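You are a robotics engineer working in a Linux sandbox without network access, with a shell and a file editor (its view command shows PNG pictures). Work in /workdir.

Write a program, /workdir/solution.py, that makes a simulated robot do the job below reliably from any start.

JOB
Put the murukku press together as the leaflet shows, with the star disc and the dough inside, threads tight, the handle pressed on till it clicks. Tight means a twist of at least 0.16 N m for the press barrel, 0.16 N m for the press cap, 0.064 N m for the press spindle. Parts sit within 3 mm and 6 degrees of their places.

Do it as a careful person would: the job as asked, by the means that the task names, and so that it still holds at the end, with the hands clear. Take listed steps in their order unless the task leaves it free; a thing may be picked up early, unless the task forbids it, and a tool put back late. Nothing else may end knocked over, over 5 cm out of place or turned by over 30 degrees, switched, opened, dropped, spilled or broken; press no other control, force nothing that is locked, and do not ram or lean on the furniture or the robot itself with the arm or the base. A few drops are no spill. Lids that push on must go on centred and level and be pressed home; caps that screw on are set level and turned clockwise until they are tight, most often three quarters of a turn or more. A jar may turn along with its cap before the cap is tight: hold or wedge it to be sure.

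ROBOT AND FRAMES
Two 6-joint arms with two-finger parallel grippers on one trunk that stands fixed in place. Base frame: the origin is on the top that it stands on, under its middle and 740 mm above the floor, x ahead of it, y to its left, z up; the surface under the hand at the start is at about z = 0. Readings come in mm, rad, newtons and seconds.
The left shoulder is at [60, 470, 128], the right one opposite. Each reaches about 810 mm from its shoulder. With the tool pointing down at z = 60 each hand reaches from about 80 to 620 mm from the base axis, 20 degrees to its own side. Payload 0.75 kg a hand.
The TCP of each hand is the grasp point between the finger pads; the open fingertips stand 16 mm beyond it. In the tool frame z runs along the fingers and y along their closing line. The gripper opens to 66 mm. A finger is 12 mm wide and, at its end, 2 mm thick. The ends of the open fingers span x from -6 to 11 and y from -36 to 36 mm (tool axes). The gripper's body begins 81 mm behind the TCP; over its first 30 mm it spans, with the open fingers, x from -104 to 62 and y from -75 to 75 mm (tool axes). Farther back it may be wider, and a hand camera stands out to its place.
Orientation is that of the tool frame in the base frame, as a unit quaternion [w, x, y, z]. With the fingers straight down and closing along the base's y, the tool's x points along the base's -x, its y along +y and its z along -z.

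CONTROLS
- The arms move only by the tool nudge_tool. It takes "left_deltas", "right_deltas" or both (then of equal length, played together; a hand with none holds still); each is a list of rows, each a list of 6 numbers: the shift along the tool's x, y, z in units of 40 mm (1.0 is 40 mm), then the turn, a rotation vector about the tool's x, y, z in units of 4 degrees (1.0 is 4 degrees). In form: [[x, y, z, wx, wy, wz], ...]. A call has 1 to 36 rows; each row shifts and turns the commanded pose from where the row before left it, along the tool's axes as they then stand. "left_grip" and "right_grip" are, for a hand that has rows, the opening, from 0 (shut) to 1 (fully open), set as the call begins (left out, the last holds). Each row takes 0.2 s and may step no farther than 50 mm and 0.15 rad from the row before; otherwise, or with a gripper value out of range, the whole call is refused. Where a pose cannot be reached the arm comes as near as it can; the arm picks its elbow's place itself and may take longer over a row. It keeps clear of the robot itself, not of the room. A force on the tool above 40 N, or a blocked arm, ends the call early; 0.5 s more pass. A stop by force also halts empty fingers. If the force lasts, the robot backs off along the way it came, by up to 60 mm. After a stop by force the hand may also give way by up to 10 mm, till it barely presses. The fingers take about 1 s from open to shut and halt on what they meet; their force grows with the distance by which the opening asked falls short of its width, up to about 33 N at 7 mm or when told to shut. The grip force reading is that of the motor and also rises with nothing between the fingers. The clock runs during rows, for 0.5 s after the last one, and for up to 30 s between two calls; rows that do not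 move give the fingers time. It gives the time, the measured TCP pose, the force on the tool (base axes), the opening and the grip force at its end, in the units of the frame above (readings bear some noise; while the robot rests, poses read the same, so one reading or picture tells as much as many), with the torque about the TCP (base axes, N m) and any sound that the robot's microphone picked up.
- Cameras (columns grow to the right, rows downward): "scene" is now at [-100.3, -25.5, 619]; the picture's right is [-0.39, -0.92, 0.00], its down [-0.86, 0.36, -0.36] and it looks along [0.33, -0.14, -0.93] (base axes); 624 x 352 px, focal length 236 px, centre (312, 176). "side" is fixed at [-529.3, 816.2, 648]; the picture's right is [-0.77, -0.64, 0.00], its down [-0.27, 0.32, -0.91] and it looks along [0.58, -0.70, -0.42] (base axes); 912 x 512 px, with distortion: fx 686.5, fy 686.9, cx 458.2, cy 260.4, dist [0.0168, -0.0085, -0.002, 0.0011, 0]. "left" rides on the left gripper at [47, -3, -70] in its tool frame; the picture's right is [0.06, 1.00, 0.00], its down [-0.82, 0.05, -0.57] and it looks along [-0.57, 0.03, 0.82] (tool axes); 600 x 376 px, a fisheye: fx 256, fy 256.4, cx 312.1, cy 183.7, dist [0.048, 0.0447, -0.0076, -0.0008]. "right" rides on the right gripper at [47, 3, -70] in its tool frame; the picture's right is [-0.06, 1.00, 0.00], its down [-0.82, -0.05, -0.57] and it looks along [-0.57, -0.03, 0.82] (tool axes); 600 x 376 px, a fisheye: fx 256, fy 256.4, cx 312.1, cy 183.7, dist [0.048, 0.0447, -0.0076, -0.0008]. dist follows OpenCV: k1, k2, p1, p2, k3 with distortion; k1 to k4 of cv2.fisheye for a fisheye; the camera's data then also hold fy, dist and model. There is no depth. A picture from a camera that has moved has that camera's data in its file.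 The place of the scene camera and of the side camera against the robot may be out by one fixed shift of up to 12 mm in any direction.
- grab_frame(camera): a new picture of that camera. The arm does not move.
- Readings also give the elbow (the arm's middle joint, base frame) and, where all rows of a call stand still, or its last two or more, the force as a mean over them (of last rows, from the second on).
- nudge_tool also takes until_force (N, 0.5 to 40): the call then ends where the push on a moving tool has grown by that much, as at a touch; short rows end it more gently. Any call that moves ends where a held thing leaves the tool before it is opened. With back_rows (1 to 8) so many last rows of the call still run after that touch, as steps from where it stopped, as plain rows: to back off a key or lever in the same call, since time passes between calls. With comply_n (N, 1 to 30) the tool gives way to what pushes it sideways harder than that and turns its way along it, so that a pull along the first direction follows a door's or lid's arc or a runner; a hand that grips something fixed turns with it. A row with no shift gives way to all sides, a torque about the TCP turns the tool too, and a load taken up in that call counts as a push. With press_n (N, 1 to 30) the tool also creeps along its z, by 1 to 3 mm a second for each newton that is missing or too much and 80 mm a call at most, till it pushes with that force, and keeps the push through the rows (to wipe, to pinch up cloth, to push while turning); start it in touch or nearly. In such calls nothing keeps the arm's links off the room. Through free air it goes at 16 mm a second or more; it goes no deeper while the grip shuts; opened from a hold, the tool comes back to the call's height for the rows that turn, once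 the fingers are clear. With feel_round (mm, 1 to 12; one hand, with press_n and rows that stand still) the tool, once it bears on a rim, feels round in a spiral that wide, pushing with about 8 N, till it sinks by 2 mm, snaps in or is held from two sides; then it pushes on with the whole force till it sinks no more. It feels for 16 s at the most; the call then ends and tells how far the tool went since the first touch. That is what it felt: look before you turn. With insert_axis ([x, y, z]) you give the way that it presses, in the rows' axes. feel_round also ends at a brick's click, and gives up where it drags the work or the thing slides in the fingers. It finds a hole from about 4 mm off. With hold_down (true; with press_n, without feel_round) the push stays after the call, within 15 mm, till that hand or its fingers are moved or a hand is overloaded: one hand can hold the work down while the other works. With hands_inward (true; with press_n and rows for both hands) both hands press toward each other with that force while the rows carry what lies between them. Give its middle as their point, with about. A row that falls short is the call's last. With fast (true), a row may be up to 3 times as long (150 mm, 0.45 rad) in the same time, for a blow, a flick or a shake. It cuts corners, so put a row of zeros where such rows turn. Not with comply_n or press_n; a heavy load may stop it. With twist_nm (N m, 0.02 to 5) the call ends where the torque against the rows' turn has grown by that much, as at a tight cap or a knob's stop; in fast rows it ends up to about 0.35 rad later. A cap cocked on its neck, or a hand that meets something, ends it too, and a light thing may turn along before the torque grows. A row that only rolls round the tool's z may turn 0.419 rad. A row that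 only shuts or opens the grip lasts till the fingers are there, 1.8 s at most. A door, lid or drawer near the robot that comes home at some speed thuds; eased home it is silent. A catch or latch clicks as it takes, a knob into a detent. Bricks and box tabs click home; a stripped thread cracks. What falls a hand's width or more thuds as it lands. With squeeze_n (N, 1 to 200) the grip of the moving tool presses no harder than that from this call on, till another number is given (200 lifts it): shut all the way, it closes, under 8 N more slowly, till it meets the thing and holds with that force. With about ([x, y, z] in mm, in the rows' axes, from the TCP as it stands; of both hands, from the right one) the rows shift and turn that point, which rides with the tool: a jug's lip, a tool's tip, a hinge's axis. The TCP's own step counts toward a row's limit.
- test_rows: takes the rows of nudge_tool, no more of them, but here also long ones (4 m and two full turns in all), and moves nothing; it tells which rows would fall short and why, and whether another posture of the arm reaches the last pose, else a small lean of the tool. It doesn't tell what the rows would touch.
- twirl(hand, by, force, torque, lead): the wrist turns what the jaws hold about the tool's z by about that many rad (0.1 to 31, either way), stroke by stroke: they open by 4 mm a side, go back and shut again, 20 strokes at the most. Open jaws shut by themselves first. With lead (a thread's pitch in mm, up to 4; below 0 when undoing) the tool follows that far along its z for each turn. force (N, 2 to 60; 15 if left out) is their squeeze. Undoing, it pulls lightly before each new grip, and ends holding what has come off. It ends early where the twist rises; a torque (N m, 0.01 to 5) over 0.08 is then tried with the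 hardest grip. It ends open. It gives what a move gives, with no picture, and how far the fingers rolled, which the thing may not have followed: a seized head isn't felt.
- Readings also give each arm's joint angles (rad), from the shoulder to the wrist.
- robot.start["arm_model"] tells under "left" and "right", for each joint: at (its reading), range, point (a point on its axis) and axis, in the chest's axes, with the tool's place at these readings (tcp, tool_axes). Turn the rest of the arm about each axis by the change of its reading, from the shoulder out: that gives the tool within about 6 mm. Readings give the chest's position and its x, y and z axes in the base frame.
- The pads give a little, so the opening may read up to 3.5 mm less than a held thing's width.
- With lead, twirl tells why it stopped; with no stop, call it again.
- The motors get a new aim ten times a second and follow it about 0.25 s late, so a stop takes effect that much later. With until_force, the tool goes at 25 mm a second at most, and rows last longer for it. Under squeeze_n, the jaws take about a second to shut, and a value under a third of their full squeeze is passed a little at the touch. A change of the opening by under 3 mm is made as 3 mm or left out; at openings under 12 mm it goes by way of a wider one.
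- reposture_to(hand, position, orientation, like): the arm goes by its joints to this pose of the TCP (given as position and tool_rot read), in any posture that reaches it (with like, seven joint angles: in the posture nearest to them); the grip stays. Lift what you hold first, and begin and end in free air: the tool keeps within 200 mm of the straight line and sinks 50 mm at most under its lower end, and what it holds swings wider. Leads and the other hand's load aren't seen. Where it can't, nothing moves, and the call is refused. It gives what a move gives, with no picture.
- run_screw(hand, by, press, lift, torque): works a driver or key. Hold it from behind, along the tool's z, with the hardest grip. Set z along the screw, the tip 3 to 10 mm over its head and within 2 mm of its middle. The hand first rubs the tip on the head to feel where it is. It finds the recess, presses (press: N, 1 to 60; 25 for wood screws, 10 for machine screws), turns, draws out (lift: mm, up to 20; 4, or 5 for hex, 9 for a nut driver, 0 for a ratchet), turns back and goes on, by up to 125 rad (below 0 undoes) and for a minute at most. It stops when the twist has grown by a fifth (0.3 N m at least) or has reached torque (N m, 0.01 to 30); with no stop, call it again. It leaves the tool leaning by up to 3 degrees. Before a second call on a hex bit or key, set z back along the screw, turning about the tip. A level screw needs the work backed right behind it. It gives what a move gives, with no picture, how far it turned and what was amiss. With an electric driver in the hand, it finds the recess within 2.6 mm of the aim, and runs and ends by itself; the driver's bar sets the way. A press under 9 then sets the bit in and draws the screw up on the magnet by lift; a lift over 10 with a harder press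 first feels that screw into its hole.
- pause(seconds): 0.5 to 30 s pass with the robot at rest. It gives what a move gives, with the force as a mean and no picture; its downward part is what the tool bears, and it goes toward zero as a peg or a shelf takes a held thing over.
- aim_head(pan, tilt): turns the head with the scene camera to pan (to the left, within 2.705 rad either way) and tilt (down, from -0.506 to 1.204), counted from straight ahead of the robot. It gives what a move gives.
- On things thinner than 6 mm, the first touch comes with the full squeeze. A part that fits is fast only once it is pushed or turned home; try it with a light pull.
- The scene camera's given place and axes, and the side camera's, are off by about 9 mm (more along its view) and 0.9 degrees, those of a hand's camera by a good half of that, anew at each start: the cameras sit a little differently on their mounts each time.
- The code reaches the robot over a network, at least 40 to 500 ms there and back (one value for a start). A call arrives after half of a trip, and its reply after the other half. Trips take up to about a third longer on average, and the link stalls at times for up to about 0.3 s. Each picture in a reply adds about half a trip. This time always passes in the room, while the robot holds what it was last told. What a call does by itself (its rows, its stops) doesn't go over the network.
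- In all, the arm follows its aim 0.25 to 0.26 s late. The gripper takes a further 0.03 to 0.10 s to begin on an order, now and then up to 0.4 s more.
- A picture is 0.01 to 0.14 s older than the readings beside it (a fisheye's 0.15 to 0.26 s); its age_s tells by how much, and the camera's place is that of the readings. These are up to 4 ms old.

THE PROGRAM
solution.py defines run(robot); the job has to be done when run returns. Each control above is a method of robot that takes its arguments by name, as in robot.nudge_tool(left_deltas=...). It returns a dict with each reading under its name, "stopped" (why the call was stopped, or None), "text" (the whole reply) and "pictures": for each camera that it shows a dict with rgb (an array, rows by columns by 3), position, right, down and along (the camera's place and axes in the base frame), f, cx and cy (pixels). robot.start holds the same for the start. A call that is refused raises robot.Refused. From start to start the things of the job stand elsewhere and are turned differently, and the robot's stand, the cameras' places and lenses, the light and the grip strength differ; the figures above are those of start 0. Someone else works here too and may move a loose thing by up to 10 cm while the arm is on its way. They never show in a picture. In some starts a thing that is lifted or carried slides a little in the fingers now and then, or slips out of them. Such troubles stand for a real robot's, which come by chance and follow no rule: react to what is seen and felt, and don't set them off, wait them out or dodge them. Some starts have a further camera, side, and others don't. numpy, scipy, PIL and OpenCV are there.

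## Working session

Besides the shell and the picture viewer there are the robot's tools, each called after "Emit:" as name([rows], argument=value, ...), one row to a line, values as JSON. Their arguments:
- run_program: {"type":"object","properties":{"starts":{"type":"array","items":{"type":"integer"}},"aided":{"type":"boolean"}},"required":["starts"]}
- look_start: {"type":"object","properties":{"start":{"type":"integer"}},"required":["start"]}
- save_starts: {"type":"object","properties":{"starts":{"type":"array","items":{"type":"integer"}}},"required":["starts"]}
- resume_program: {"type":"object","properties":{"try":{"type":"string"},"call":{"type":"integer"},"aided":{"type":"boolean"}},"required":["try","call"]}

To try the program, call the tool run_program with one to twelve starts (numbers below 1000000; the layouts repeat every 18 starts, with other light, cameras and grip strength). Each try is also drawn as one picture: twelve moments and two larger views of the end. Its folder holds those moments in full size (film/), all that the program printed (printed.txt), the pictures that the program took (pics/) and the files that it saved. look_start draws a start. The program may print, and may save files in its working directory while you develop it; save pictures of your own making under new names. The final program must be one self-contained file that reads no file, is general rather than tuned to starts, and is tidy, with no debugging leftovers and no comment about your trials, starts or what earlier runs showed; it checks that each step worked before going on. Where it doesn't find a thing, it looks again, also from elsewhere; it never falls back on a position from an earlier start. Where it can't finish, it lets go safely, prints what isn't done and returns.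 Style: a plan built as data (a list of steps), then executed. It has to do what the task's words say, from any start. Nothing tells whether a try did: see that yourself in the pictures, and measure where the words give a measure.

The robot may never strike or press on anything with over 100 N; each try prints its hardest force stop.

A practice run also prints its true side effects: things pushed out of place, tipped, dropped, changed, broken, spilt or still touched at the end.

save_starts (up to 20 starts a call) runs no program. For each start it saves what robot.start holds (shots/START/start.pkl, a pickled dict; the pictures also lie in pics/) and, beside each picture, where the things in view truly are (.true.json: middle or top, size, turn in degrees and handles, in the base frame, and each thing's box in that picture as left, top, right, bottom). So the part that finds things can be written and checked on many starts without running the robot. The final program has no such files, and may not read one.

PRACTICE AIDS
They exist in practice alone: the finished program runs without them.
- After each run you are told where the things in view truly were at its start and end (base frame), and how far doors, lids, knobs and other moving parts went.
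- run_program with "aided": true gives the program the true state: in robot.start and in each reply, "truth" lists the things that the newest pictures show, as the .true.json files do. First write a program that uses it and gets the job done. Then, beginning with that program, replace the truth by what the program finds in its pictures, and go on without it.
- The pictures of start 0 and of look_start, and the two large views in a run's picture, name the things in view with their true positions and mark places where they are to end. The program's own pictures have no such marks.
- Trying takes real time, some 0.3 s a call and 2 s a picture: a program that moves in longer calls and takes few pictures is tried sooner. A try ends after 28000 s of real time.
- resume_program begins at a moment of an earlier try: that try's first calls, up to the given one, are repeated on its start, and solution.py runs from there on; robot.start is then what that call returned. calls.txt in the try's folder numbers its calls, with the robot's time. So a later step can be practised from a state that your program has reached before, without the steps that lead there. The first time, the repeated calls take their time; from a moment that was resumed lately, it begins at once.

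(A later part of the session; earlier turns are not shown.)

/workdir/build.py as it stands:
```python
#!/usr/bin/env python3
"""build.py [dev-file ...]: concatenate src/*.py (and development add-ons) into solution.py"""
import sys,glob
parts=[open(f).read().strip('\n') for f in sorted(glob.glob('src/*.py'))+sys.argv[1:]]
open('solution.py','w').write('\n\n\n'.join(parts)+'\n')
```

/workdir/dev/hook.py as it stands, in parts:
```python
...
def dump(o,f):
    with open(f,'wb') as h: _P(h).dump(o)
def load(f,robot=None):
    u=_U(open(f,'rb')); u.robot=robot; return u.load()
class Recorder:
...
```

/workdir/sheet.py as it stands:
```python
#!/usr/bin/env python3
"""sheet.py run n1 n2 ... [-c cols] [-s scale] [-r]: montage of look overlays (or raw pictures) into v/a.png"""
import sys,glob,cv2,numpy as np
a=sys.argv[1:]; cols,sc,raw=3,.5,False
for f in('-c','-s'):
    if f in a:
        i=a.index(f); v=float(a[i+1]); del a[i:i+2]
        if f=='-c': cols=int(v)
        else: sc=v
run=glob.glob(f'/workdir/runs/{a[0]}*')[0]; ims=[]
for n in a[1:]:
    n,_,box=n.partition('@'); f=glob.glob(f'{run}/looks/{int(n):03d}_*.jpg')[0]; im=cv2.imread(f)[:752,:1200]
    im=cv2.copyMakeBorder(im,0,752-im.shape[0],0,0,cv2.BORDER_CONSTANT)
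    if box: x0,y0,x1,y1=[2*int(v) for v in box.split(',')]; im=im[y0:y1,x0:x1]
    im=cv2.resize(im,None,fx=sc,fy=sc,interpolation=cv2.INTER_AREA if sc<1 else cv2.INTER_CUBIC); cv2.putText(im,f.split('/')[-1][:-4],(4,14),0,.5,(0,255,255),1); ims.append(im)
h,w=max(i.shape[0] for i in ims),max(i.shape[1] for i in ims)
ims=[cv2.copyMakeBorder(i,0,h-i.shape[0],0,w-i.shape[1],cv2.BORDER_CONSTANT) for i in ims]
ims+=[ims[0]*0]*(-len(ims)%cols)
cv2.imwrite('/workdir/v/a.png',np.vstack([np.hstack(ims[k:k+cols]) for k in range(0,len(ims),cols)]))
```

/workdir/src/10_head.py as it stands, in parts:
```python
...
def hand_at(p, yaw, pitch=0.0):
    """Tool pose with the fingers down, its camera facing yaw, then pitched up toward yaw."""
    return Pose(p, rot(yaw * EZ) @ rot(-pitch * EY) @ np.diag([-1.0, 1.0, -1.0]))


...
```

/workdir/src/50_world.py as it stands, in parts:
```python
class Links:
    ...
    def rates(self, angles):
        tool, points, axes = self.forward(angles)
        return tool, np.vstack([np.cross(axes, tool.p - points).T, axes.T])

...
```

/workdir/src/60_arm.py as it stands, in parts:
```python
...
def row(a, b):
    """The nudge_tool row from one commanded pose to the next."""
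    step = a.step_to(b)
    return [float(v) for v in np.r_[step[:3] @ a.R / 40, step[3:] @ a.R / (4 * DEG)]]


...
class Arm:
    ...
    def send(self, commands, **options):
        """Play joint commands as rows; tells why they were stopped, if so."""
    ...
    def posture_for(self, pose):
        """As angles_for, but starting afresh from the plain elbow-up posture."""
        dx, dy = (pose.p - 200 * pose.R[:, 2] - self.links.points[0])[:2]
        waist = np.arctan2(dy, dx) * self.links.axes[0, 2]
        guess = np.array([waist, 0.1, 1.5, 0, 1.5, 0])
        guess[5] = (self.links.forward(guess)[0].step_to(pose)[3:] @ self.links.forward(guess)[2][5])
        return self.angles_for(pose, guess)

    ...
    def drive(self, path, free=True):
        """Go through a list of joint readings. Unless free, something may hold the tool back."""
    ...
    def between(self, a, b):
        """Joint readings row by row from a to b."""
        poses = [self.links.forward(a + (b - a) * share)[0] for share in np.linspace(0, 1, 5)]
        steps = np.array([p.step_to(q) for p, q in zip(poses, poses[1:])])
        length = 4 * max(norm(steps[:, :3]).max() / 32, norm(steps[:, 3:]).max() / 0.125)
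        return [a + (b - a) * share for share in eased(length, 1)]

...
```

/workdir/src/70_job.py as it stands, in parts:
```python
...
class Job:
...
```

Emit:
resume_program(try="018_start1", call=398, aided=true)

```text
start 1: the program ran to its end; ended at 899 s after 77 calls; force stops 0; side effects: none; picture: runs/019_start1/film.png
truly, at the start (base frame, mm): press foot ring middle [113.0, -11.0, 12.0], turned -106.0 degrees; star disc middle [30.0, 237.0, 28.0], turned -95.0 degrees; roll of dough middle [325.0, 175.0, 40.0], turned -81.0 degrees; press piston middle [40.0, -187.0, 16.0], turned -79.0 degrees; press barrel middle [223.0, 17.0, 53.0], turned -96.0 degrees; press cap middle [67.0, -269.0, 13.0], turned -88.0 degrees; press spindle middle [159.0, -195.0, 63.0], turned -78.0 degrees; press handle middle [183.0, -308.0, 28.0], turned -78.0 degrees; murukku press leaflet middle [416.0, -160.0, 133.0], turned -96.0 degrees; steel saucer middle [325.0, 175.0, 6.0], turned -81.0 degrees; spindle holder middle [175.0, -268.0, 19.0], turned -78.0 degrees; ribbon disc middle [23.0, 154.0, 28.0], turned -95.0 degrees; disc holder middle [30.0, 237.0, 13.0], turned -95.0 degrees; fine-hole disc middle [37.0, 319.0, 28.0], turned -95.0 degrees
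truly, at the end (base frame, mm): press foot ring middle [103.0, -8.0, 12.0], turned -125.0 degrees; press barrel middle [103.0, -8.0, 60.0], turned -124.0 degrees; press cap middle [103.0, -8.0, 115.0], turned -85.0 degrees; press spindle middle [103.0, -8.0, 160.0], turned 108.0 degrees; press handle middle [103.0, -8.0, 214.0], turned -120.0 degrees; spindle holder middle [176.0, -268.0, 19.0], turned -78.0 degrees; fine-hole disc middle [37.0, 319.0, 28.0], turned -95.0 degrees; disc holder middle [30.0, 237.0, 13.0], turned -95.0 degrees; ribbon disc middle [23.0, 154.0, 28.0], turned -95.0 degrees; steel saucer middle [325.0, 175.0, 6.0], turned -81.0 degrees; murukku press leaflet middle [416.0, -160.0, 133.0], turned -96.0 degrees
@427 fetch handle  est[-201.7 -235.9   39.8] t0.7 own[ 3.8  0.4 23.9] | hand@427 [184, -308] yaw-79 z40 t0 ring@427 [103, -8] yaw-125 z0 t0
@450 bring handle  est[  0.9   0.8 212.2] t0.3 own[ 3.4  0.1 23.9] | hand@450 [103, -8] yaw-120 z211 t1 ring@450 [103, -8] yaw-125 z0 t0
@450 p=[108.2  -4.5 236.6] roll=0.50 F=[0.4, 2.7, 1.2] Tz=0.02 w=16.7
@450 CHECKPOINT handle over /workdir/runs/019_start1
@452 207 p=[108.8  -5.1 232.8] roll=0.50 F=[-0.8, 4.5, 1.1] Tz=0.04 w=16.7 208.79271701283682 hand@452 [104, -9] yaw-120 z207 t1 ring@452 [103, -8] yaw-125 z0 t0
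@454 202 p=[108.8  -5.  227.9] roll=0.51 F=[0.8, 4.6, 1.0] Tz=0.05 w=16.7 203.9600558725797 hand@454 [104, -8] yaw-121 z202 t1 ring@454 [103, -8] yaw-125 z0 t0
@456 197 p=[108.7  -5.8 224.8] roll=0.50 F=[-1.0, 4.4, 2.0] Tz=0.0 w=16.7 200.74462125599555 hand@456 [103, -9] yaw-120 z198 t1 ring@456 [103, -8] yaw-125 z0 t0
@458 5 p=[108.6  -6.3 224.2] roll=0.50 F=[-0.3, -1.7, 0.1] Tz=-0.02 w=16.7 200.1651864564914 [ 3.5  0.1 23.9] hand@458 [103, -10] yaw-120 z198 t0 ring@458 [103, -9] yaw-125 z0 t0
   [459] heard: snap
@460 10 p=[108.4  -5.3 222.4] roll=0.50 F=[-1.0, -2.1, 16.2] Tz=-0.09 w=16.7 198.43763415470053 [ 3.5  0.1 23.9] hand@460 [103, -9] yaw-120 z197 t0 ring@460 [103, -9] yaw-125 z0 t0
@462 15 p=[108.8  -5.1 220.7] roll=0.50 F=[-0.8, 1.4, 17.5] Tz=-0.05 w=16.7 196.6990154671414 [ 3.5  0.1 23.9] hand@462 [103, -8] yaw-120 z197 t0 ring@462 [103, -9] yaw-125 z0 t0
@464 20 p=[108.8  -4.5 213.5] roll=0.50 F=[-2.1, -0.7, 18.9] Tz=-0.07 w=16.7 189.55920384983912 [ 3.5  0.1 23.9] hand@464 [103, -8] yaw-120 z197 t0 ring@464 [103, -9] yaw-125 z0 t0
@466 25 p=[108.7  -4.5 213.5] roll=0.50 F=[-1.1, -4.7, 26.1] Tz=-0.04 w=16.7 189.51377625311716 [ 3.5  0.1 23.9] hand@466 [103, -8] yaw-120 z197 t0 ring@466 [103, -9] yaw-125 z0 t0
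@471 hand@471 [103, -8] yaw-120 z197 t0 spin@471 [103, -8] yaw108 z109 t0 ring@471 [103, -8] yaw-125 z0 t0
```

```bash
cd /workdir && cut -c1-250 runs/019_start1/calls.log | grep -v "grab_frame" | sed 's/nudge_tool //; s/gripper_force.*//; s/_deltas//; s/torque.*//' | head -58; python3 - <<'E'
import pickle
for n,name,k,r in pickle.load(open('runs/019_start1/calls.pkl','rb'))[:52]:
    if 'right_position' in r: print(n,r['right_joint angles'],end=' | ')
E
python3 sheet.py 019_start1 $(ls runs/019_start1/looks/*.jpg | sed 's/.*\///; s/_.*//' | head -8) 471 -c 3 -s .5
```

```text
399 {'right': 1, 'right_grip': 0.65, 'squeeze_n': 200} t=779.6 position=[101.4, -13.2, 216.5] force=[0.7, 3.5, 1.0] 
400 {'right': 2} t=780.6 position=[101.4, -13.2, 216.5] force=[0.5, 3.1, 0.8] 
401 {'right': 30} t=787.6 position=[181.8, -307.2, 79.5] force=[-0.8, -0.9, -0.3] 
   LOOK looks/402_right d=[ 0.2 -0.4 -0.5][-0.  -0.2  0.1] hand:0.96[,4.,,2.4,-0.2] spinH:1.00 ring:0.97[3.1,1.4,0.5] sauc:1.00 MISS []
403 {'right': 7} t=790.0 position=[182.8, -305.1, 59.4] force=[1.0, 0.5, -0.8] 
404 {'right': 6} t=792.0 position=[181.0, -307.2, 59.7] force=[0.1, -0.1, 0.0] 
405 {'right': 5} t=793.5 position=[181.0, -307.2, 59.7] force=[-0.2, 0.8, -0.6] 
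406 {'right': 5} t=795.1 position=[181.0, -307.2, 59.7] force=[-0.1, 1.3, -0.7] 
407 {'right': 5} t=796.7 position=[181.0, -307.2, 59.7] force=[1.4, 1.6, -0.7] 
408 {'right': 5} t=798.3 position=[181.3, -307.5, 59.6] force=[0.4, 0.6, -1.4] 
   LOOK looks/409_right d=[ 0.2 -0.2 -0.1][0. 0. 0.] hand:0.94[,4.1,2.2,-0.2] spinH:1.00 ring:0.95[3.2,1.3,0.5] MISS []
410 {'right': 9} t=801.1 position=[182.2, -306.3, 37.6] force=[0.2, 0.2, -0.3] 
411 {'right': 5} t=802.7 position=[181.2, -306.9, 37.4] force=[-1.0, 0.1, -0.2] 
412 {'right': 5} t=804.2 position=[181.6, -307.2, 37.4] force=[1.2, -0.3, -0.4] 
413 {'right': 5} t=805.8 position=[180.6, -307.9, 37.3] force=[1.5, 0.4, 0.3] 
414 {'right': 5} t=807.5 position=[181.1, -307.9, 37.3] force=[-0.4, -1.0, 0.1] 
415 {'right': 5} t=809.1 position=[181.1, -307.9, 37.3] force=[0.2, -2.3, -0.1] 
416 {'right': 5} t=810.7 position=[181.1, -307.9, 37.3] force=[0.1, -1.0, -0.4] 
   LOOK looks/417_right d=[ 0.2 -0.3 -0.3][ 0. -0. -0.] hand:0.92[,4.,,2.,-0.2] spinH:1.00 ring:0.97[3.2,1.3,0.5] MISS []
418 {'right': 5} t=812.6 position=[181.1, -307.9, 37.3] force=[1.3, -0.9, -1.3] 
419 {'right': 5} t=814.2 position=[181.1, -308.0, 37.3] force=[1.6, 0.1, -0.3] 
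420 {'right': 5} t=815.8 position=[181.1, -308.0, 37.3] force=[1.1, 0.1, -1.1] 
421 {'right': 5} t=817.4 position=[181.1, -308.0, 37.3] force=[0.7, 0.9, -1.2] 
422 {'right': 5} t=819.0 position=[180.5, -309.6, 37.4] force=[1.3, 0.5, -0.8] 
423 {'right': 5} t=820.6 position=[181.2, -306.0, 37.4] force=[-0.4, -1.4, 1.3] 
424 {'right': 1, 'right_grip': 0.0, 'squeeze_n': 200} t=821.8 position=[181.9, -305.3, 37.6] force=[0.0, -0.1, 1.8] 
425 {'right': 2} t=822.8 position=[181.9, -305.3, 37.6] force=[0.1, -1.7, 2.8] 
426 {'right': 10} t=825.4 position=[180.4, -305.5, 65.7] force=[-0.7, -1.6, -1.7] 
   LOOK looks/427_right d=[-0.8 -0.2  0. ][ 0.   0.1 -0.1] hand:0.96[,3.3,1.7,-0.5] ring:0.92[3.3,1.3,0.5] spinH:0.97 MISS []
>>> fetch handle  est[-201.7 -235.9   39.8] t0.7 own[ 3.8  0.4 23.9] | hand@427 [184, -308] yaw-79 z40 t0 ring@427 [103, -8] yaw-125 z0 t0
428 {'right': 28} t=832.0 position=[115.5, 9.1, 259.9] force=[-0.1, 0.1, -1.6] 
   LOOK looks/429_right d=[ 0.1 -0.4  0. ][-0.3 -0.   0.1] hand:0.86[,3.3,2.5,-1.,] discH:0.96 cap:0.86[3.9,0.,0.7] MISS []
430 {'right': 8} t=834.6 position=[102.3, -12.5, 254.3] force=[0.9, 1.9, -0.2] 
431 {'right': 6} t=836.4 position=[102.0, -15.0, 251.7] force=[-0.1, 2.1, 0.6] 
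432 {'right': 6} t=838.2 position=[102.4, -11.7, 248.1] force=[-0.3, -0.2, -0.9] 
433 {'right': 5} t=839.8 position=[105.4, -12.5, 248.2] force=[-0.3, -1.7, -2.0] 
434 {'right': 5} t=841.4 position=[104.5, -12.6, 248.2] force=[0.8, -1.4, -3.0] 
435 {'right': 5} t=843.0 position=[103.2, -10.9, 248.3] force=[0.4, 2.4, 0.4] 
   LOOK looks/436_right d=[ 0.1 -0.6  0.3][-0.3  0.   0.1] hand:0.88[,3.3,1.8,-0.6] discH:1.00 cap:0.82[,3.7,-0.1,0.6] MISS []
437 {'right': 8} t=845.5 position=[100.7, -10.2, 241.9] force=[-0.3, -1.1, -1.3] 
438 {'right': 6} t=847.3 position=[104.0, -13.5, 239.1] force=[0.2, -2.6, -2.3] 
439 {'right': 5} t=848.9 position=[104.2, -12.2, 239.0] force=[0.7, -0.7, -0.6] 
440 {'right': 5} t=850.5 position=[103.1, -9.4, 239.0] force=[0.1, 1.7, 0.5] 
441 {'right': 5} t=852.1 position=[104.3, -11.5, 238.6] force=[-0.2, 3.1, 0.8] 
442 {'right': 5} t=853.7 position=[104.3, -11.6, 238.6] force=[-0.7, -2.2, -2.0] 
443 {'right': 5} t=855.2 position=[103.0, -11.5, 238.7] force=[-0.5, -2.2, -1.7] 
   LOOK looks/444_right d=[ 0.1 -0.2  0.3][-0.1  0.   0. ] cap:0.81[,3.8,-0.3,0.6] discH:1.00 MISS ['handle']
445 {'right': 5} t=857.1 position=[104.7, -9.2, 238.2] force=[0.4, 0.8, -0.8] 
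446 {'right': 5} t=858.7 position=[103.0, -12.1, 238.2] force=[0.8, 2.1, -0.1] 
447 {'right': 5} t=860.3 position=[104.8, -9.2, 237.4] force=[0.4, 4.6, 1.0] 
448 {'right': 5} t=861.9 position=[103.0, -12.9, 237.5] force=[-0.7, -1.3, -1.6] 
449 {'right': 5} t=863.5 position=[104.8, -11.2, 237.4] force=[0.9, 0.7, 0.4] 
450 {'right': 5} t=865.1 position=[103.6, -9.7, 237.4] force=[0.4, 2.7, 1.2] 
>>> bring handle  est[  0.9   0.8 212.2] t0.3 own[ 3.4  0.1 23.9] | hand@450 [103, -8] yaw-120 z211 t1 ring@450 [103, -8] yaw-125 z0 t0
>>> p=[108.2  -4.5 236.6] roll=0.50 F=[0.4, 2.7, 1.2] Tz=0.02 w=16.7
>>> CHECKPOINT handle over /workdir/runs/019_start1
451 {'right': 4} t=866.5 position=[104.2, -10.0, 233.4] force=[-0.8, 4.5, 1.1] 
   LOOK looks/452_right d=[ 0.  -0.2  0.2][-0.1  0.   0. ] cap:0.85[,3.8,-0.4,0.6] discH:1.00 MISS ['handle']
399 [1.466, 0.367, 0.0, 1.107, 0.033, 1.682, 0.853] | 400 [1.466, 0.367, 0.0, 1.107, 0.033, 1.682, 0.853] | 401 [0.888, -0.386, 0.0, 2.478, 0.047, 1.047, -0.901] | 403 [0.895, -0.333, 0.0, 2.515, 0.044, 0.955, -0.89] | 404 [0.895, -0.333, 0.0, 2.515, 0.045, 0.965, -0.894] | 405 [0.895, -0.333, 0.0, 2.515, 0.045, 0.965, -0.894] | 406 [0.895, -0.333, 0.0, 2.515, 0.045, 0.965, -0.894] | 407 [0.895, -0.333, 0.0, 2.515, 0.045, 0.965, -0.894] | 408 [0.895, -0.333, 0.0, 2.515, 0.042, 0.965, -0.881] | 410 [0.901, -0.276, 0.0, 2.559, 0.04, 0.855, -0.883] | 411 [0.901, -0.276, 0.0, 2.557, 0.042, 0.86, -0.887] | 412 [0.901, -0.276, 0.0, 2.559, 0.04, 0.86, -0.88] | 413 [0.901, -0.276, 0.0, 2.559, 0.04, 0.864, -0.88] | 414 [0.901, -0.276, 0.0, 2.559, 0.037, 0.864, -0.876] | 415 [0.901, -0.276, 0.0, 2.559, 0.037, 0.864, -0.876] | 416 [0.901, -0.276, 0.0, 2.559, 0.037, 0.864, -0.876] | 418 [0.901, -0.276, 0.0, 2.559, 0.037, 0.864, -0.871] | 419 [0.901, -0.276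, 0.0, 2.559, 0.037, 0.864, -0.871] | 420 [0.901, -0.276, 0.0, 2.559, 0.037, 0.864, -0.871] | 421 [0.901, -0.276, 0.0, 2.559, 0.037, 0.864, -0.871] | 422 [0.901, -0.276, 0.0, 2.559, 0.033, 0.873, -0.871] | 423 [0.901, -0.276, 0.0, 2.559, 0.044, 0.855, -0.871] | 424 [0.901, -0.276, 0.0, 2.559, 0.044, 0.85, -0.871] | 425 [0.901, -0.276, 0.0, 2.559, 0.044, 0.85, -0.871] | 426 [0.901, -0.354, 0.0, 2.506, 0.045, 0.984, -0.867] | 428 [1.454, 0.536, 0.0, 0.679, 0.002, 1.944, 0.483] | 430 [1.471, 0.365, 0.0, 0.981, 0.019, 1.773, 0.51] | 431 [1.471, 0.37, 0.0, 0.983, 0.019, 1.787, 0.51] | 432 [1.471, 0.377, 0.0, 0.983, 0.019, 1.777, 0.51] | 433 [1.471, 0.377, 0.0, 0.983, 0.003, 1.78, 0.51] | 434 [1.471, 0.377, 0.0, 0.983, 0.009, 1.78, 0.51] | 435 [1.471, 0.377, 0.0, 0.983, 0.014, 1.772, 0.51] | 437 [1.471, 0.367, 0.0, 1.021, 0.028, 1.737, 0.503] | 438 [1.468, 0.374, 0.0, 1.021, 0.016, 1.758, 0.503] | 439 [1.468, 0.374, 0.0, 1.021, 0.016, 1.749, 0.503] | 440 [1.468, 0.374, 0.0, 1.019, 0.023, 1.735, 0.503] | 441 [1.468, 0.374, 0.0, 1.021, 0.016, 1.745, 0.503] | 442 [1.468, 0.372, 0.0, 1.021, 0.016, 1.745, 0.503] | 443 [1.468, 0.374, 0.0, 1.021, 0.023, 1.745, 0.503] | 445 [1.468, 0.374, 0.0, 1.023, 0.016, 1.733, 0.503] | 446 [1.468, 0.374, 0.0, 1.023, 0.023, 1.747, 0.503] | 447 [1.468, 0.374, 0.0, 1.026, 0.014, 1.731, 0.503] | 448 [1.468, 0.374, 0.0, 1.026, 0.021, 1.749, 0.503] | 449 [1.468, 0.374, 0.0, 1.026, 0.014, 1.738, 0.503] | 450 [1.468, 0.374, 0.0, 1.026, 0.021, 1.733, 0.503] | 
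```

View /workdir/v/a.png

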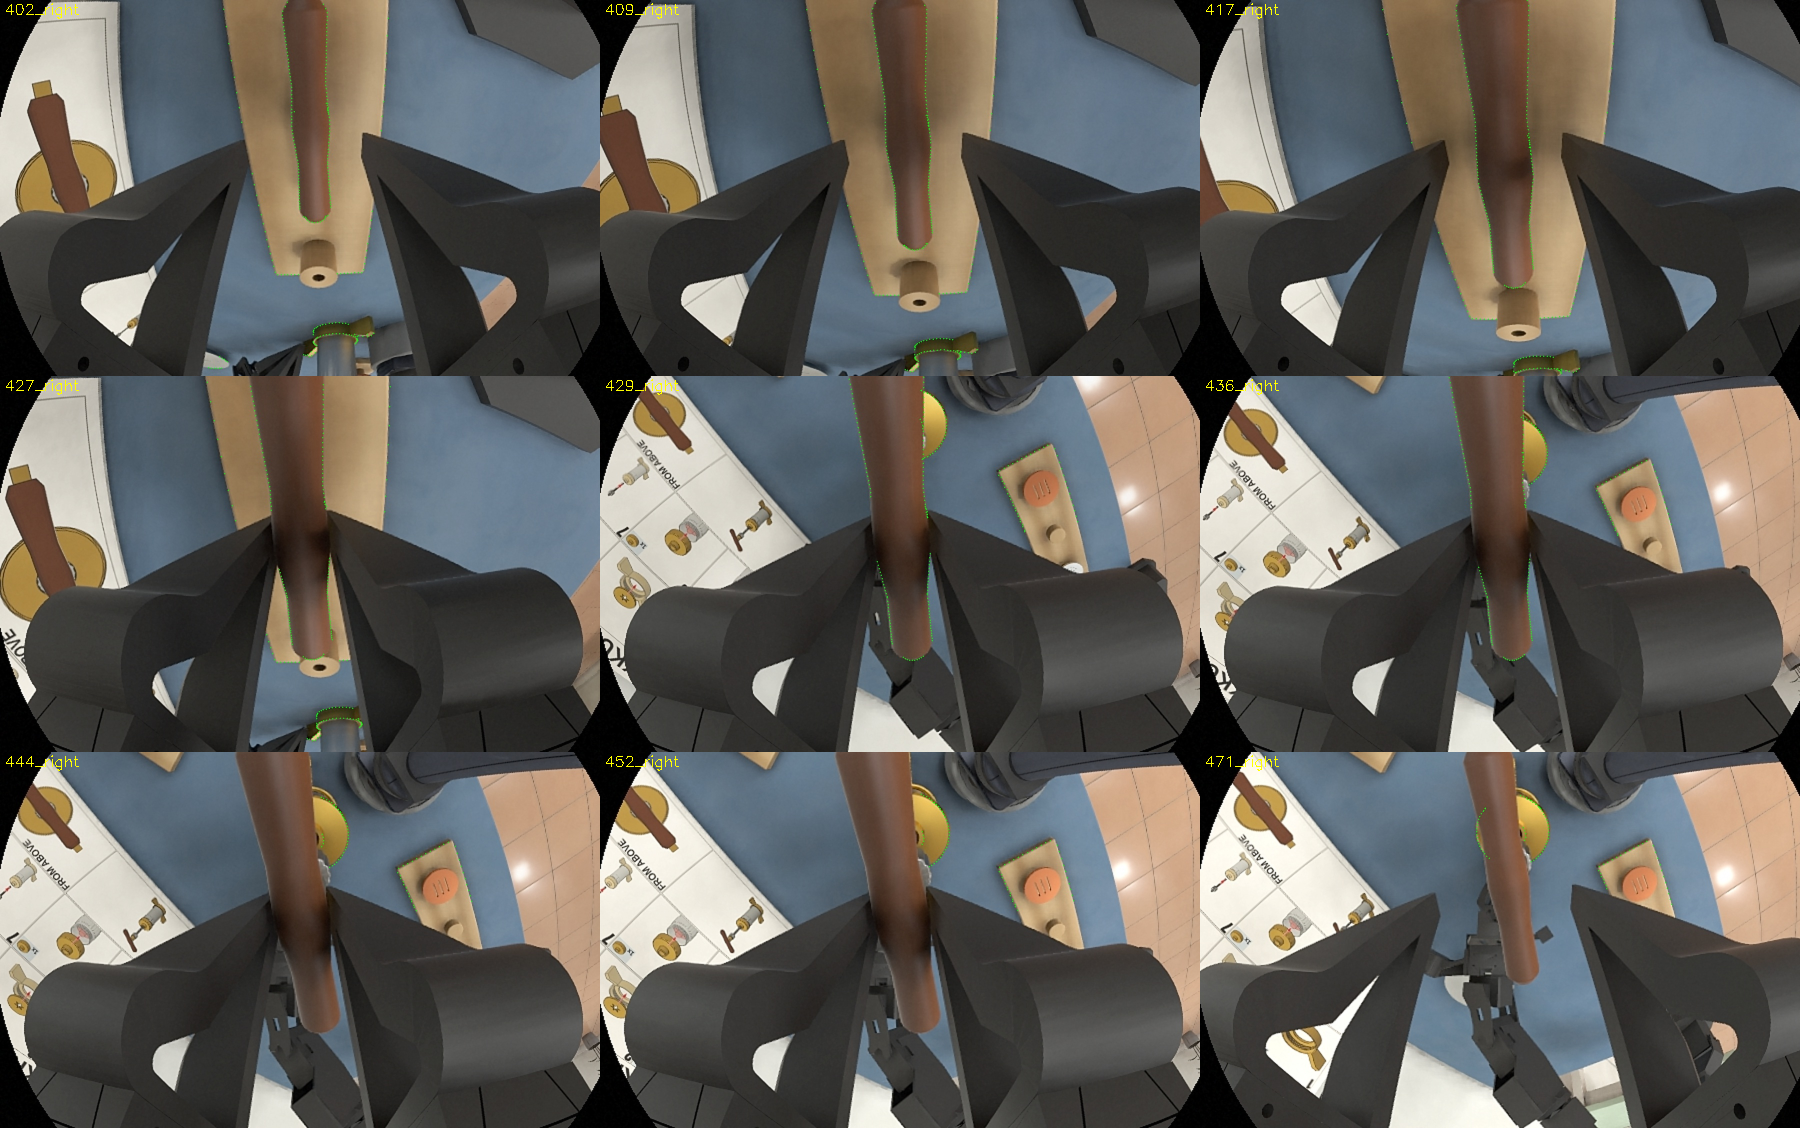

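```bash
cd /workdir && cat > dev/e7.py <<'E'
def run(robot):
    global REC
    REC=robot=Recorder(robot)
    job=Job(robot); W=job.world; L,R=job.arms['left'],job.arms['right']
    out=[]
    for arm,p,yaw in ((R,(180,-300,190),1.0),(R,(110,-60,240),1.5),(L,(120,40,160),-1.5)):
        if arm is L: R.drive(R.between(R.links.read,R.posture_for(hand_at((180,-300,190),1.0))))
        arm.drive(arm.between(arm.links.read,arm.posture_for(hand_at(p,yaw))))
        for joints,step in (((3,4,5),0.002),((0,1,2),0.003)):
            c0=arm.command.copy(); e=np.zeros(6); e[list(joints)]=step
            for k in [*range(0,9),*range(7,-9,-1),*range(-7,5)]:
                arm.send([c0+k*e]*2); r=arm.reply; s=arm.side
                J=arm.links.rates(arm.links.read)[1]
                out.append((s,p,joints,k*step,arm.command.copy(),arm.links.read.copy(),np.r_[r[s+'_force'],1000*np.array(r[s+'_torque'])]@J))
            arm.send([c0]*2)
    _pk.dump(out,open('stairs.pkl','wb'))
E
./build.py dev/hook.py dev/e7.py
```

```text
(no output)
```

Emit:
run_program(starts=[1], aided=true)

```text
start 1: the program ran to its end; ended at 245 s after 232 calls; force stops 0; side effects: none; picture: runs/020_start1/film.png
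truly, at the start (base frame, mm): press foot ring middle [113.0, -11.0, 12.0], turned -106.0 degrees; star disc middle [30.0, 237.0, 28.0], turned -95.0 degrees; roll of dough middle [325.0, 175.0, 40.0], turned -81.0 degrees; press piston middle [40.0, -187.0, 16.0], turned -79.0 degrees; press barrel middle [223.0, 17.0, 53.0], turned -96.0 degrees; press cap middle [67.0, -269.0, 13.0], turned -88.0 degrees; press spindle middle [159.0, -195.0, 63.0], turned -78.0 degrees; press handle middle [183.0, -308.0, 28.0], turned -78.0 degrees; murukku press leaflet middle [416.0, -160.0, 133.0], turned -96.0 degrees; steel saucer middle [325.0, 175.0, 6.0], turned -81.0 degrees; spindle holder middle [175.0, -268.0, 19.0], turned -78.0 degrees; ribbon disc middle [23.0, 154.0, 28.0], turned -95.0 degrees; disc holder middle [30.0, 237.0, 13.0], turned -95.0 degrees; fine-hole disc middle [37.0, 319.0, 28.0], turned -95.0 degrees
truly, at the end (base frame, mm): press foot ring middle [113.0, -11.0, 12.0], turned -106.0 degrees; star disc middle [30.0, 237.0, 28.0], turned -95.0 degrees; roll of dough middle [325.0, 175.0, 40.0], turned -81.0 degrees; press piston middle [40.0, -187.0, 16.0], turned -79.0 degrees; press barrel middle [223.0, 17.0, 53.0], turned -96.0 degrees; press cap middle [67.0, -269.0, 13.0], turned -88.0 degrees; press spindle middle [159.0, -195.0, 63.0], turned -78.0 degrees; press handle middle [183.0, -308.0, 28.0], turned -78.0 degrees; spindle holder middle [175.0, -268.0, 19.0], turned -78.0 degrees; ribbon disc middle [23.0, 154.0, 28.0], turned -95.0 degrees; disc holder middle [30.0, 237.0, 13.0], turned -95.0 degrees; murukku press leaflet middle [416.0, -160.0, 133.0], turned -96.0 degrees; steel saucer middle [325.0, 175.0, 6.0], turned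 -81.0 degrees; fine-hole disc middle [37.0, 319.0, 28.0], turned -95.0 degrees
```

```bash
cd /workdir && python3 - <<'E'
import pickle,numpy as np
np.set_printoptions(linewidth=220,suppress=True)
D=pickle.load(open('runs/020_start1/stairs.pkl','rb')); K=np.array([43,265,227,10,37,10])
for b in range(0,len(D),37):
    d=D[b:b+37]; print(d[0][:3],d[0][5].round(2)); print('cmd ',' '.join(f'{1000*x[3]:4.0f}' for x in d))
    for j in d[0][2]:
        print(f'j{j}  ',' '.join(f'{1000*(x[5][j]-d[0][4][j]):4.0f}' for x in d))
        if j<3: print(f' felt',' '.join(f'{x[6][j]/K[j]:4.0f}' for x in d))
E
```

```text
('right', (180, -300, 190), (3, 4, 5)) [ 0.96 -0.5   2.17 -0.    1.46 -0.05]
cmd     0    2    4    6    8   10   12   14   16   14   12   10    8    6    4    2    0   -2   -4   -6   -8  -10  -12  -14  -16  -14  -12  -10   -8   -6   -4   -2    0    2    4    6    8
j3     -0    0    0    5    5    5    7    7   14   14   14    8    9    9    2    2   -1   -2   -7   -6   -6  -10  -10  -10  -19  -18  -16  -16   -9   -9   -8   -3   -3    0    0    5    5
j4     -8   -6   -6   -1   -1   -0   10   10   11   11   11    8    7    7    3    3   -0   -4  -11  -11  -11  -19  -19  -21  -23  -24  -20  -14  -15  -13  -13  -14  -14   -2   -2   -2    0
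j5     -1   -1   -1    1    1    3    6    6    6    6    6    6    6    6    6    6    4    3   -1   -1   -6   -6   -6  -18  -15  -15  -15  -15  -15   -8   -8   -3   -3    3    3    3    4
('right', (180, -300, 190), (0, 1, 2)) [ 0.96 -0.5   2.17  0.    1.47 -0.04]
cmd     0    3    6    9   12   15   18   21   24   21   18   15   12    9    6    3    0   -3   -6   -9  -12  -15  -18  -21  -24  -21  -18  -15  -12   -9   -6   -3    0    3    6    9   12
j0     -1    0    4    5    8    8   11   18   22   21   21   21   18   13   12    7    7    7    1   -7   -6  -11  -13  -13  -17  -17  -17  -17  -17  -17  -14  -12  -12   -5   -5   -2    2
 felt    2   -7   -6   -3   -5    0   -2   -2   -2   -0    3    1    1   -1   -2   -1   -0    0   -1   -2    5    2    2    3    5    5    4    1   -1   -0   -6   -3   -2    1   -4   -4   -1
j1      5    6    6    8    8   13   15   20   20   25   26   24   22   13   13    8    7   -1   -1   -1   -8  -10  -15  -15  -18  -20  -20  -16  -13   -9   -8   -6   -3    3    6   10   13
 felt    0    0   -0   -1   -1   -1   -0   -1   -0   -1   -0    1    1    1    2    1    1    1    1    0    1    1    1    1    1    0   -1   -1   -1   -1   -0   -1   -0   -1   -0   -1   -2
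j2     10   11   11   13   16   19   24   25   28   28   27   27   26   23   21   19   18   17   14    7    5    4    2   -2   -5   -5   -5   -5   -5   -6   -2    2    4    4    5   10   13
 felt    2    1   -2   -1   -1   -1   -1   -3   -1    1   -0    2    1    2    3    3    2    1    2    2    2    2    3    2    2    2   -0   -1   -2   -1   -2   -1    0   -3   -1   -2   -3
('right', (110, -60, 240), (3, 4, 5)) [ 1.45  0.19  1.28 -0.    1.67 -0.05]
cmd     0    2    4    6    8   10   12   14   16   14   12   10    8    6    4    2    0   -2   -4   -6   -8  -10  -12  -14  -16  -14  -12  -10   -8   -6   -4   -2    0    2    4    6    8
j3     -3   -3   -3    3    3    3    3    9    9    9    9    9    9    2    2    2   -3   -5   -5   -5  -10  -10  -17  -17  -17  -17  -17  -17  -17  -17  -10  -10  -10   -3   -3   -3    3
j4      2    2    2   11   11   11   11    8   17   17   18   12   12   12    2    2    2    3   -3   -3  -11  -10   -9  -12  -12  -12  -13  -16   -4   -5   -2   -2   -2    2    3    0    7
j5      1    1    1    2    2    2   11   11   11   11   11   11   11    8    2    2    1    1   -5   -5   -5   -5   -5   -8   -8   -8   -8   -8   -8   -5   -5   -5   -5    1    1    1    6
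('right', (110, -60, 240), (0, 1, 2)) [ 1.45  0.19  1.28 -0.    1.67 -0.05]
cmd     0    3    6    9   12   15   18   21   24   21   18   15   12    9    6    3    0   -3   -6   -9  -12  -15  -18  -21  -24  -21  -18  -15  -12   -9   -6   -3    0    3    6    9   12
j0     -3   -3   -3   -3   -1    5    9   12   13   14   14   14   14   14   12    9    8    3   -1   -5   -6   -7  -12  -15  -18  -18  -18  -18  -18  -18  -14  -11   -8   -8   -2   -2    1
 felt   -2   -5   -5   -2   -0    3   -0   -3    2   -0    4    2    1   -2   -1    2   -1    0    2    1    5   12   -9    3    6    6   -8    1  -11   -5  -13   11  -10   -0   -1    4   -4
j1     16   17   17   17   16   17   22   23   29   29   29   29   29   29   29   29   24   24   17   14   11    9    8    6   -3   -5   -5   -5   -4   -2   -1    6    7   13   14   14   16
 felt   -0    0    0    0   -1    0   -1   -0   -1   -0   -1    1    1    0    1    2    2    2    1    1    3    2    1    2    1   -0    0   -1   -1   -1   -1   -3   -3   -0   -2   -0   -1
j2      5   12   11   14   15   17   19   22   24   23   24   24   22   20   14   13   12    6    5    4    5    3  -10  -11  -10  -10  -10  -10  -10  -10   -8   -6   -7   -1    2    8    7
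 felt   -1   -2   -1   -2   -1    0    1   -1   -1    1    0    2    2    0    2    2    1    2   -2   -2    2    1   -1    1    1   -1   -1   -2    1   -2   -1   -1   -2   -0   -2    0   -2
('left', (120, 40, 160), (3, 4, 5)) [ 1.44  0.26  1.44 -0.01  1.43 -0.07]
cmd     0    2    4    6    8   10   12   14   16   14   12   10    8    6    4    2    0   -2   -4   -6   -8  -10  -12  -14  -16  -14  -12  -10   -8   -6   -4   -2    0    2    4    6    8
j3     -6   -6   -6   -1   -1    1    1    1    3    3    3    4    4    4   -4   -4   -4   -4  -13  -13  -13  -13  -21  -21  -21  -20  -21  -18  -18  -18  -16  -13  -13   -8   -8   -3   -3
j4      1    1    1    1    1    8    8    7   16   16   16    4    4    4   -1   -1   -1   -1   -3   -4  -11  -14  -17  -17  -17  -22  -20  -12  -11  -13   -8   -9  -10   -2   -2   -2   -2
j5      6    6    6    7    7    9   11   13   18   18   18   13   11   13   10   10    8    5    4    3   -1   -2   -3   -3   -5   -5   -5   -5   -5   -5   -5   -1   -0    7    7    6    6
('left', (120, 40, 160), (0, 1, 2)) [ 1.44  0.26  1.44 -0.    1.43 -0.07]
cmd     0    3    6    9   12   15   18   21   24   21   18   15   12    9    6    3    0   -3   -6   -9  -12  -15  -18  -21  -24  -21  -18  -15  -12   -9   -6   -3    0    3    6    9   12
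j0     -2   -2    0    1    3    6   12   12   13   14   14   13   13   12    9    5    4    1   -1   -6   -8  -11  -13  -18  -20  -20  -20  -20  -19  -17  -15  -12   -9   -5   -4   -1    3
 felt   -3   -4   -3  -10    0   -5   -1    2    1   -1    2   -1    5  -11    2    3   13   10    9   12    0   -0    2    2    6    2    6   -1   -1   -3   -8   -5   -1   -4   -8   -3    1
j1     18   18   17   18   20   22   27   27   32   32   33   32   32   33   33   34   29   28   28   22   14   12   11    5   -1   -1   -1   -1   -1   -1   -1    2    6   13   16   16   22
 felt   -0    1    0    0   -1   -2   -1   -1   -0    0    2    1    3   -0    2    3    0    3    2    1    0    1    1    1    2    1    2    1   -1   -2   -0   -2   -2   -0   -1   -1   -2
j2     12   12   12   15   18   18   20   30   34   34   34   30   29   24   18   17   13   13    7    7    7    7    4    1    0    0    1    0    0    1    7   13   14   14   14   19   22
 felt    0    1   -1    2    0   -2   -0   -2    1    2    2    0    5   -1    4    2   -1    0    1    0   -2   -1    0    1    1    0    3    2   -0   -2   -2   -2    1    0   -1   -1   -0
```

```bash
cd /workdir && cat > dev/e7.py <<'E'
def run(robot):
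    global REC
    REC=robot=Recorder(robot)
    job=Job(robot); W=job.world; L,R=job.arms['left'],job.arms['right']
    out=[]; rng=np.random.default_rng(0)
    for arm,p,yaw in ((R,(180,-300,150),1.0),(R,(110,-60,240),1.5),(L,(120,40,160),-1.5)):
        if arm is L: R.drive(R.between(R.links.read,R.posture_for(hand_at((180,-300,190),1.0))))
        arm.drive(arm.between(arm.links.read,arm.posture_for(hand_at(p,yaw))))
        c0=arm.command.copy()
        for joints,kicks in (((3,4,5),((0,1),(.010,1),(.016,1),(.016,3),(.03,1))),((0,1,2),((0,1),(.02,1),(.02,3)))):
            e=np.zeros(6); e[list(joints)]=1
            for kick,rows in kicks:
                for k in range(14):
                    c=c0+e*rng.uniform(-.006,.006,6); way=np.sign(c-arm.command); before=arm.links.read.copy()
                    arm.send([c-kick*way]*2+list(np.linspace(c-kick*way,c,rows+1)[1:])+[c])
                    out.append((arm.side,p,joints,kick,rows,way,c,before,arm.links.read.copy()))
            arm.send([c0]*2)
    _pk.dump(out,open('kicks.pkl','wb'))
E
./build.py dev/hook.py dev/e7.py
```

```text
(no output)
```

Emit:
run_program(starts=[1,2], aided=true)

```text
start 1: the program ran to its end; ended at 527 s after 346 calls; force stops 0; side effects: none; picture: runs/021_start1/film.png
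truly, at the start (base frame, mm): press foot ring middle [113.0, -11.0, 12.0], turned -106.0 degrees; star disc middle [30.0, 237.0, 28.0], turned -95.0 degrees; roll of dough middle [325.0, 175.0, 40.0], turned -81.0 degrees; press piston middle [40.0, -187.0, 16.0], turned -79.0 degrees; press barrel middle [223.0, 17.0, 53.0], turned -96.0 degrees; press cap middle [67.0, -269.0, 13.0], turned -88.0 degrees; press spindle middle [159.0, -195.0, 63.0], turned -78.0 degrees; press handle middle [183.0, -308.0, 28.0], turned -78.0 degrees; murukku press leaflet middle [416.0, -160.0, 133.0], turned -96.0 degrees; steel saucer middle [325.0, 175.0, 6.0], turned -81.0 degrees; spindle holder middle [175.0, -268.0, 19.0], turned -78.0 degrees; ribbon disc middle [23.0, 154.0, 28.0], turned -95.0 degrees; disc holder middle [30.0, 237.0, 13.0], turned -95.0 degrees; fine-hole disc middle [37.0, 319.0, 28.0], turned -95.0 degrees
truly, at the end (base frame, mm): press foot ring middle [113.0, -11.0, 12.0], turned -106.0 degrees; star disc middle [30.0, 237.0, 28.0], turned -95.0 degrees; roll of dough middle [325.0, 175.0, 40.0], turned -81.0 degrees; press piston middle [40.0, -187.0, 16.0], turned -79.0 degrees; press barrel middle [223.0, 17.0, 53.0], turned -96.0 degrees; press cap middle [67.0, -269.0, 13.0], turned -88.0 degrees; press spindle middle [159.0, -195.0, 63.0], turned -78.0 degrees; press handle middle [183.0, -308.0, 28.0], turned -78.0 degrees; spindle holder middle [175.0, -268.0, 19.0], turned -78.0 degrees; ribbon disc middle [23.0, 154.0, 28.0], turned -95.0 degrees; disc holder middle [30.0, 237.0, 13.0], turned -95.0 degrees; murukku press leaflet middle [416.0, -160.0, 133.0], turned -96.0 degrees; steel saucer middle [325.0, 175.0, 6.0], turned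 -81.0 degrees; fine-hole disc middle [37.0, 319.0, 28.0], turned -95.0 degrees

start 2: the program ran to its end; ended at 527 s after 346 calls; force stops 0; side effects: none; picture: runs/021_start2/film.png
truly, at the start (base frame, mm): press foot ring middle [133.0, -65.0, 12.0], turned -95.0 degrees; star disc middle [-15.0, 236.0, 28.0], turned -84.0 degrees; roll of dough middle [285.0, 163.0, 40.0], turned -80.0 degrees; press piston middle [-72.0, -80.0, 16.0], turned -114.0 degrees; press barrel middle [84.0, 66.0, 53.0], turned -84.0 degrees; press cap middle [63.0, -304.0, 13.0], turned -98.0 degrees; press spindle middle [206.0, -186.0, 63.0], turned -98.0 degrees; press handle middle [189.0, -300.0, 28.0], turned -98.0 degrees; murukku press leaflet middle [406.0, -158.0, 133.0], turned -82.0 degrees; steel saucer middle [285.0, 163.0, 6.0], turned -80.0 degrees; spindle holder middle [195.0, -260.0, 19.0], turned -98.0 degrees; ribbon disc middle [-7.0, 154.0, 28.0], turned -84.0 degrees; disc holder middle [-15.0, 236.0, 13.0], turned -84.0 degrees
truly, at the end (base frame, mm): press foot ring middle [133.0, -65.0, 12.0], turned -95.0 degrees; star disc middle [-15.0, 236.0, 28.0], turned -84.0 degrees; roll of dough middle [285.0, 163.0, 40.0], turned -80.0 degrees; press piston middle [-72.0, -80.0, 16.0], turned -114.0 degrees; press barrel middle [84.0, 66.0, 53.0], turned -84.0 degrees; press cap middle [63.0, -304.0, 13.0], turned -98.0 degrees; press spindle middle [206.0, -186.0, 63.0], turned -98.0 degrees; press handle middle [189.0, -300.0, 28.0], turned -98.0 degrees; spindle holder middle [195.0, -260.0, 19.0], turned -98.0 degrees; ribbon disc middle [-7.0, 154.0, 28.0], turned -84.0 degrees; steel saucer middle [285.0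, 163.0, 6.0], turned -80.0 degrees; murukku press leaflet middle [406.0, -158.0, 133.0], turned -82.0 degrees; disc holder middle [-15.0, 236.0, 13.0], turned -84.0 degrees; fine-hole disc middle [-24.0, 319.0, 28.0], turned -84.0 degrees
```

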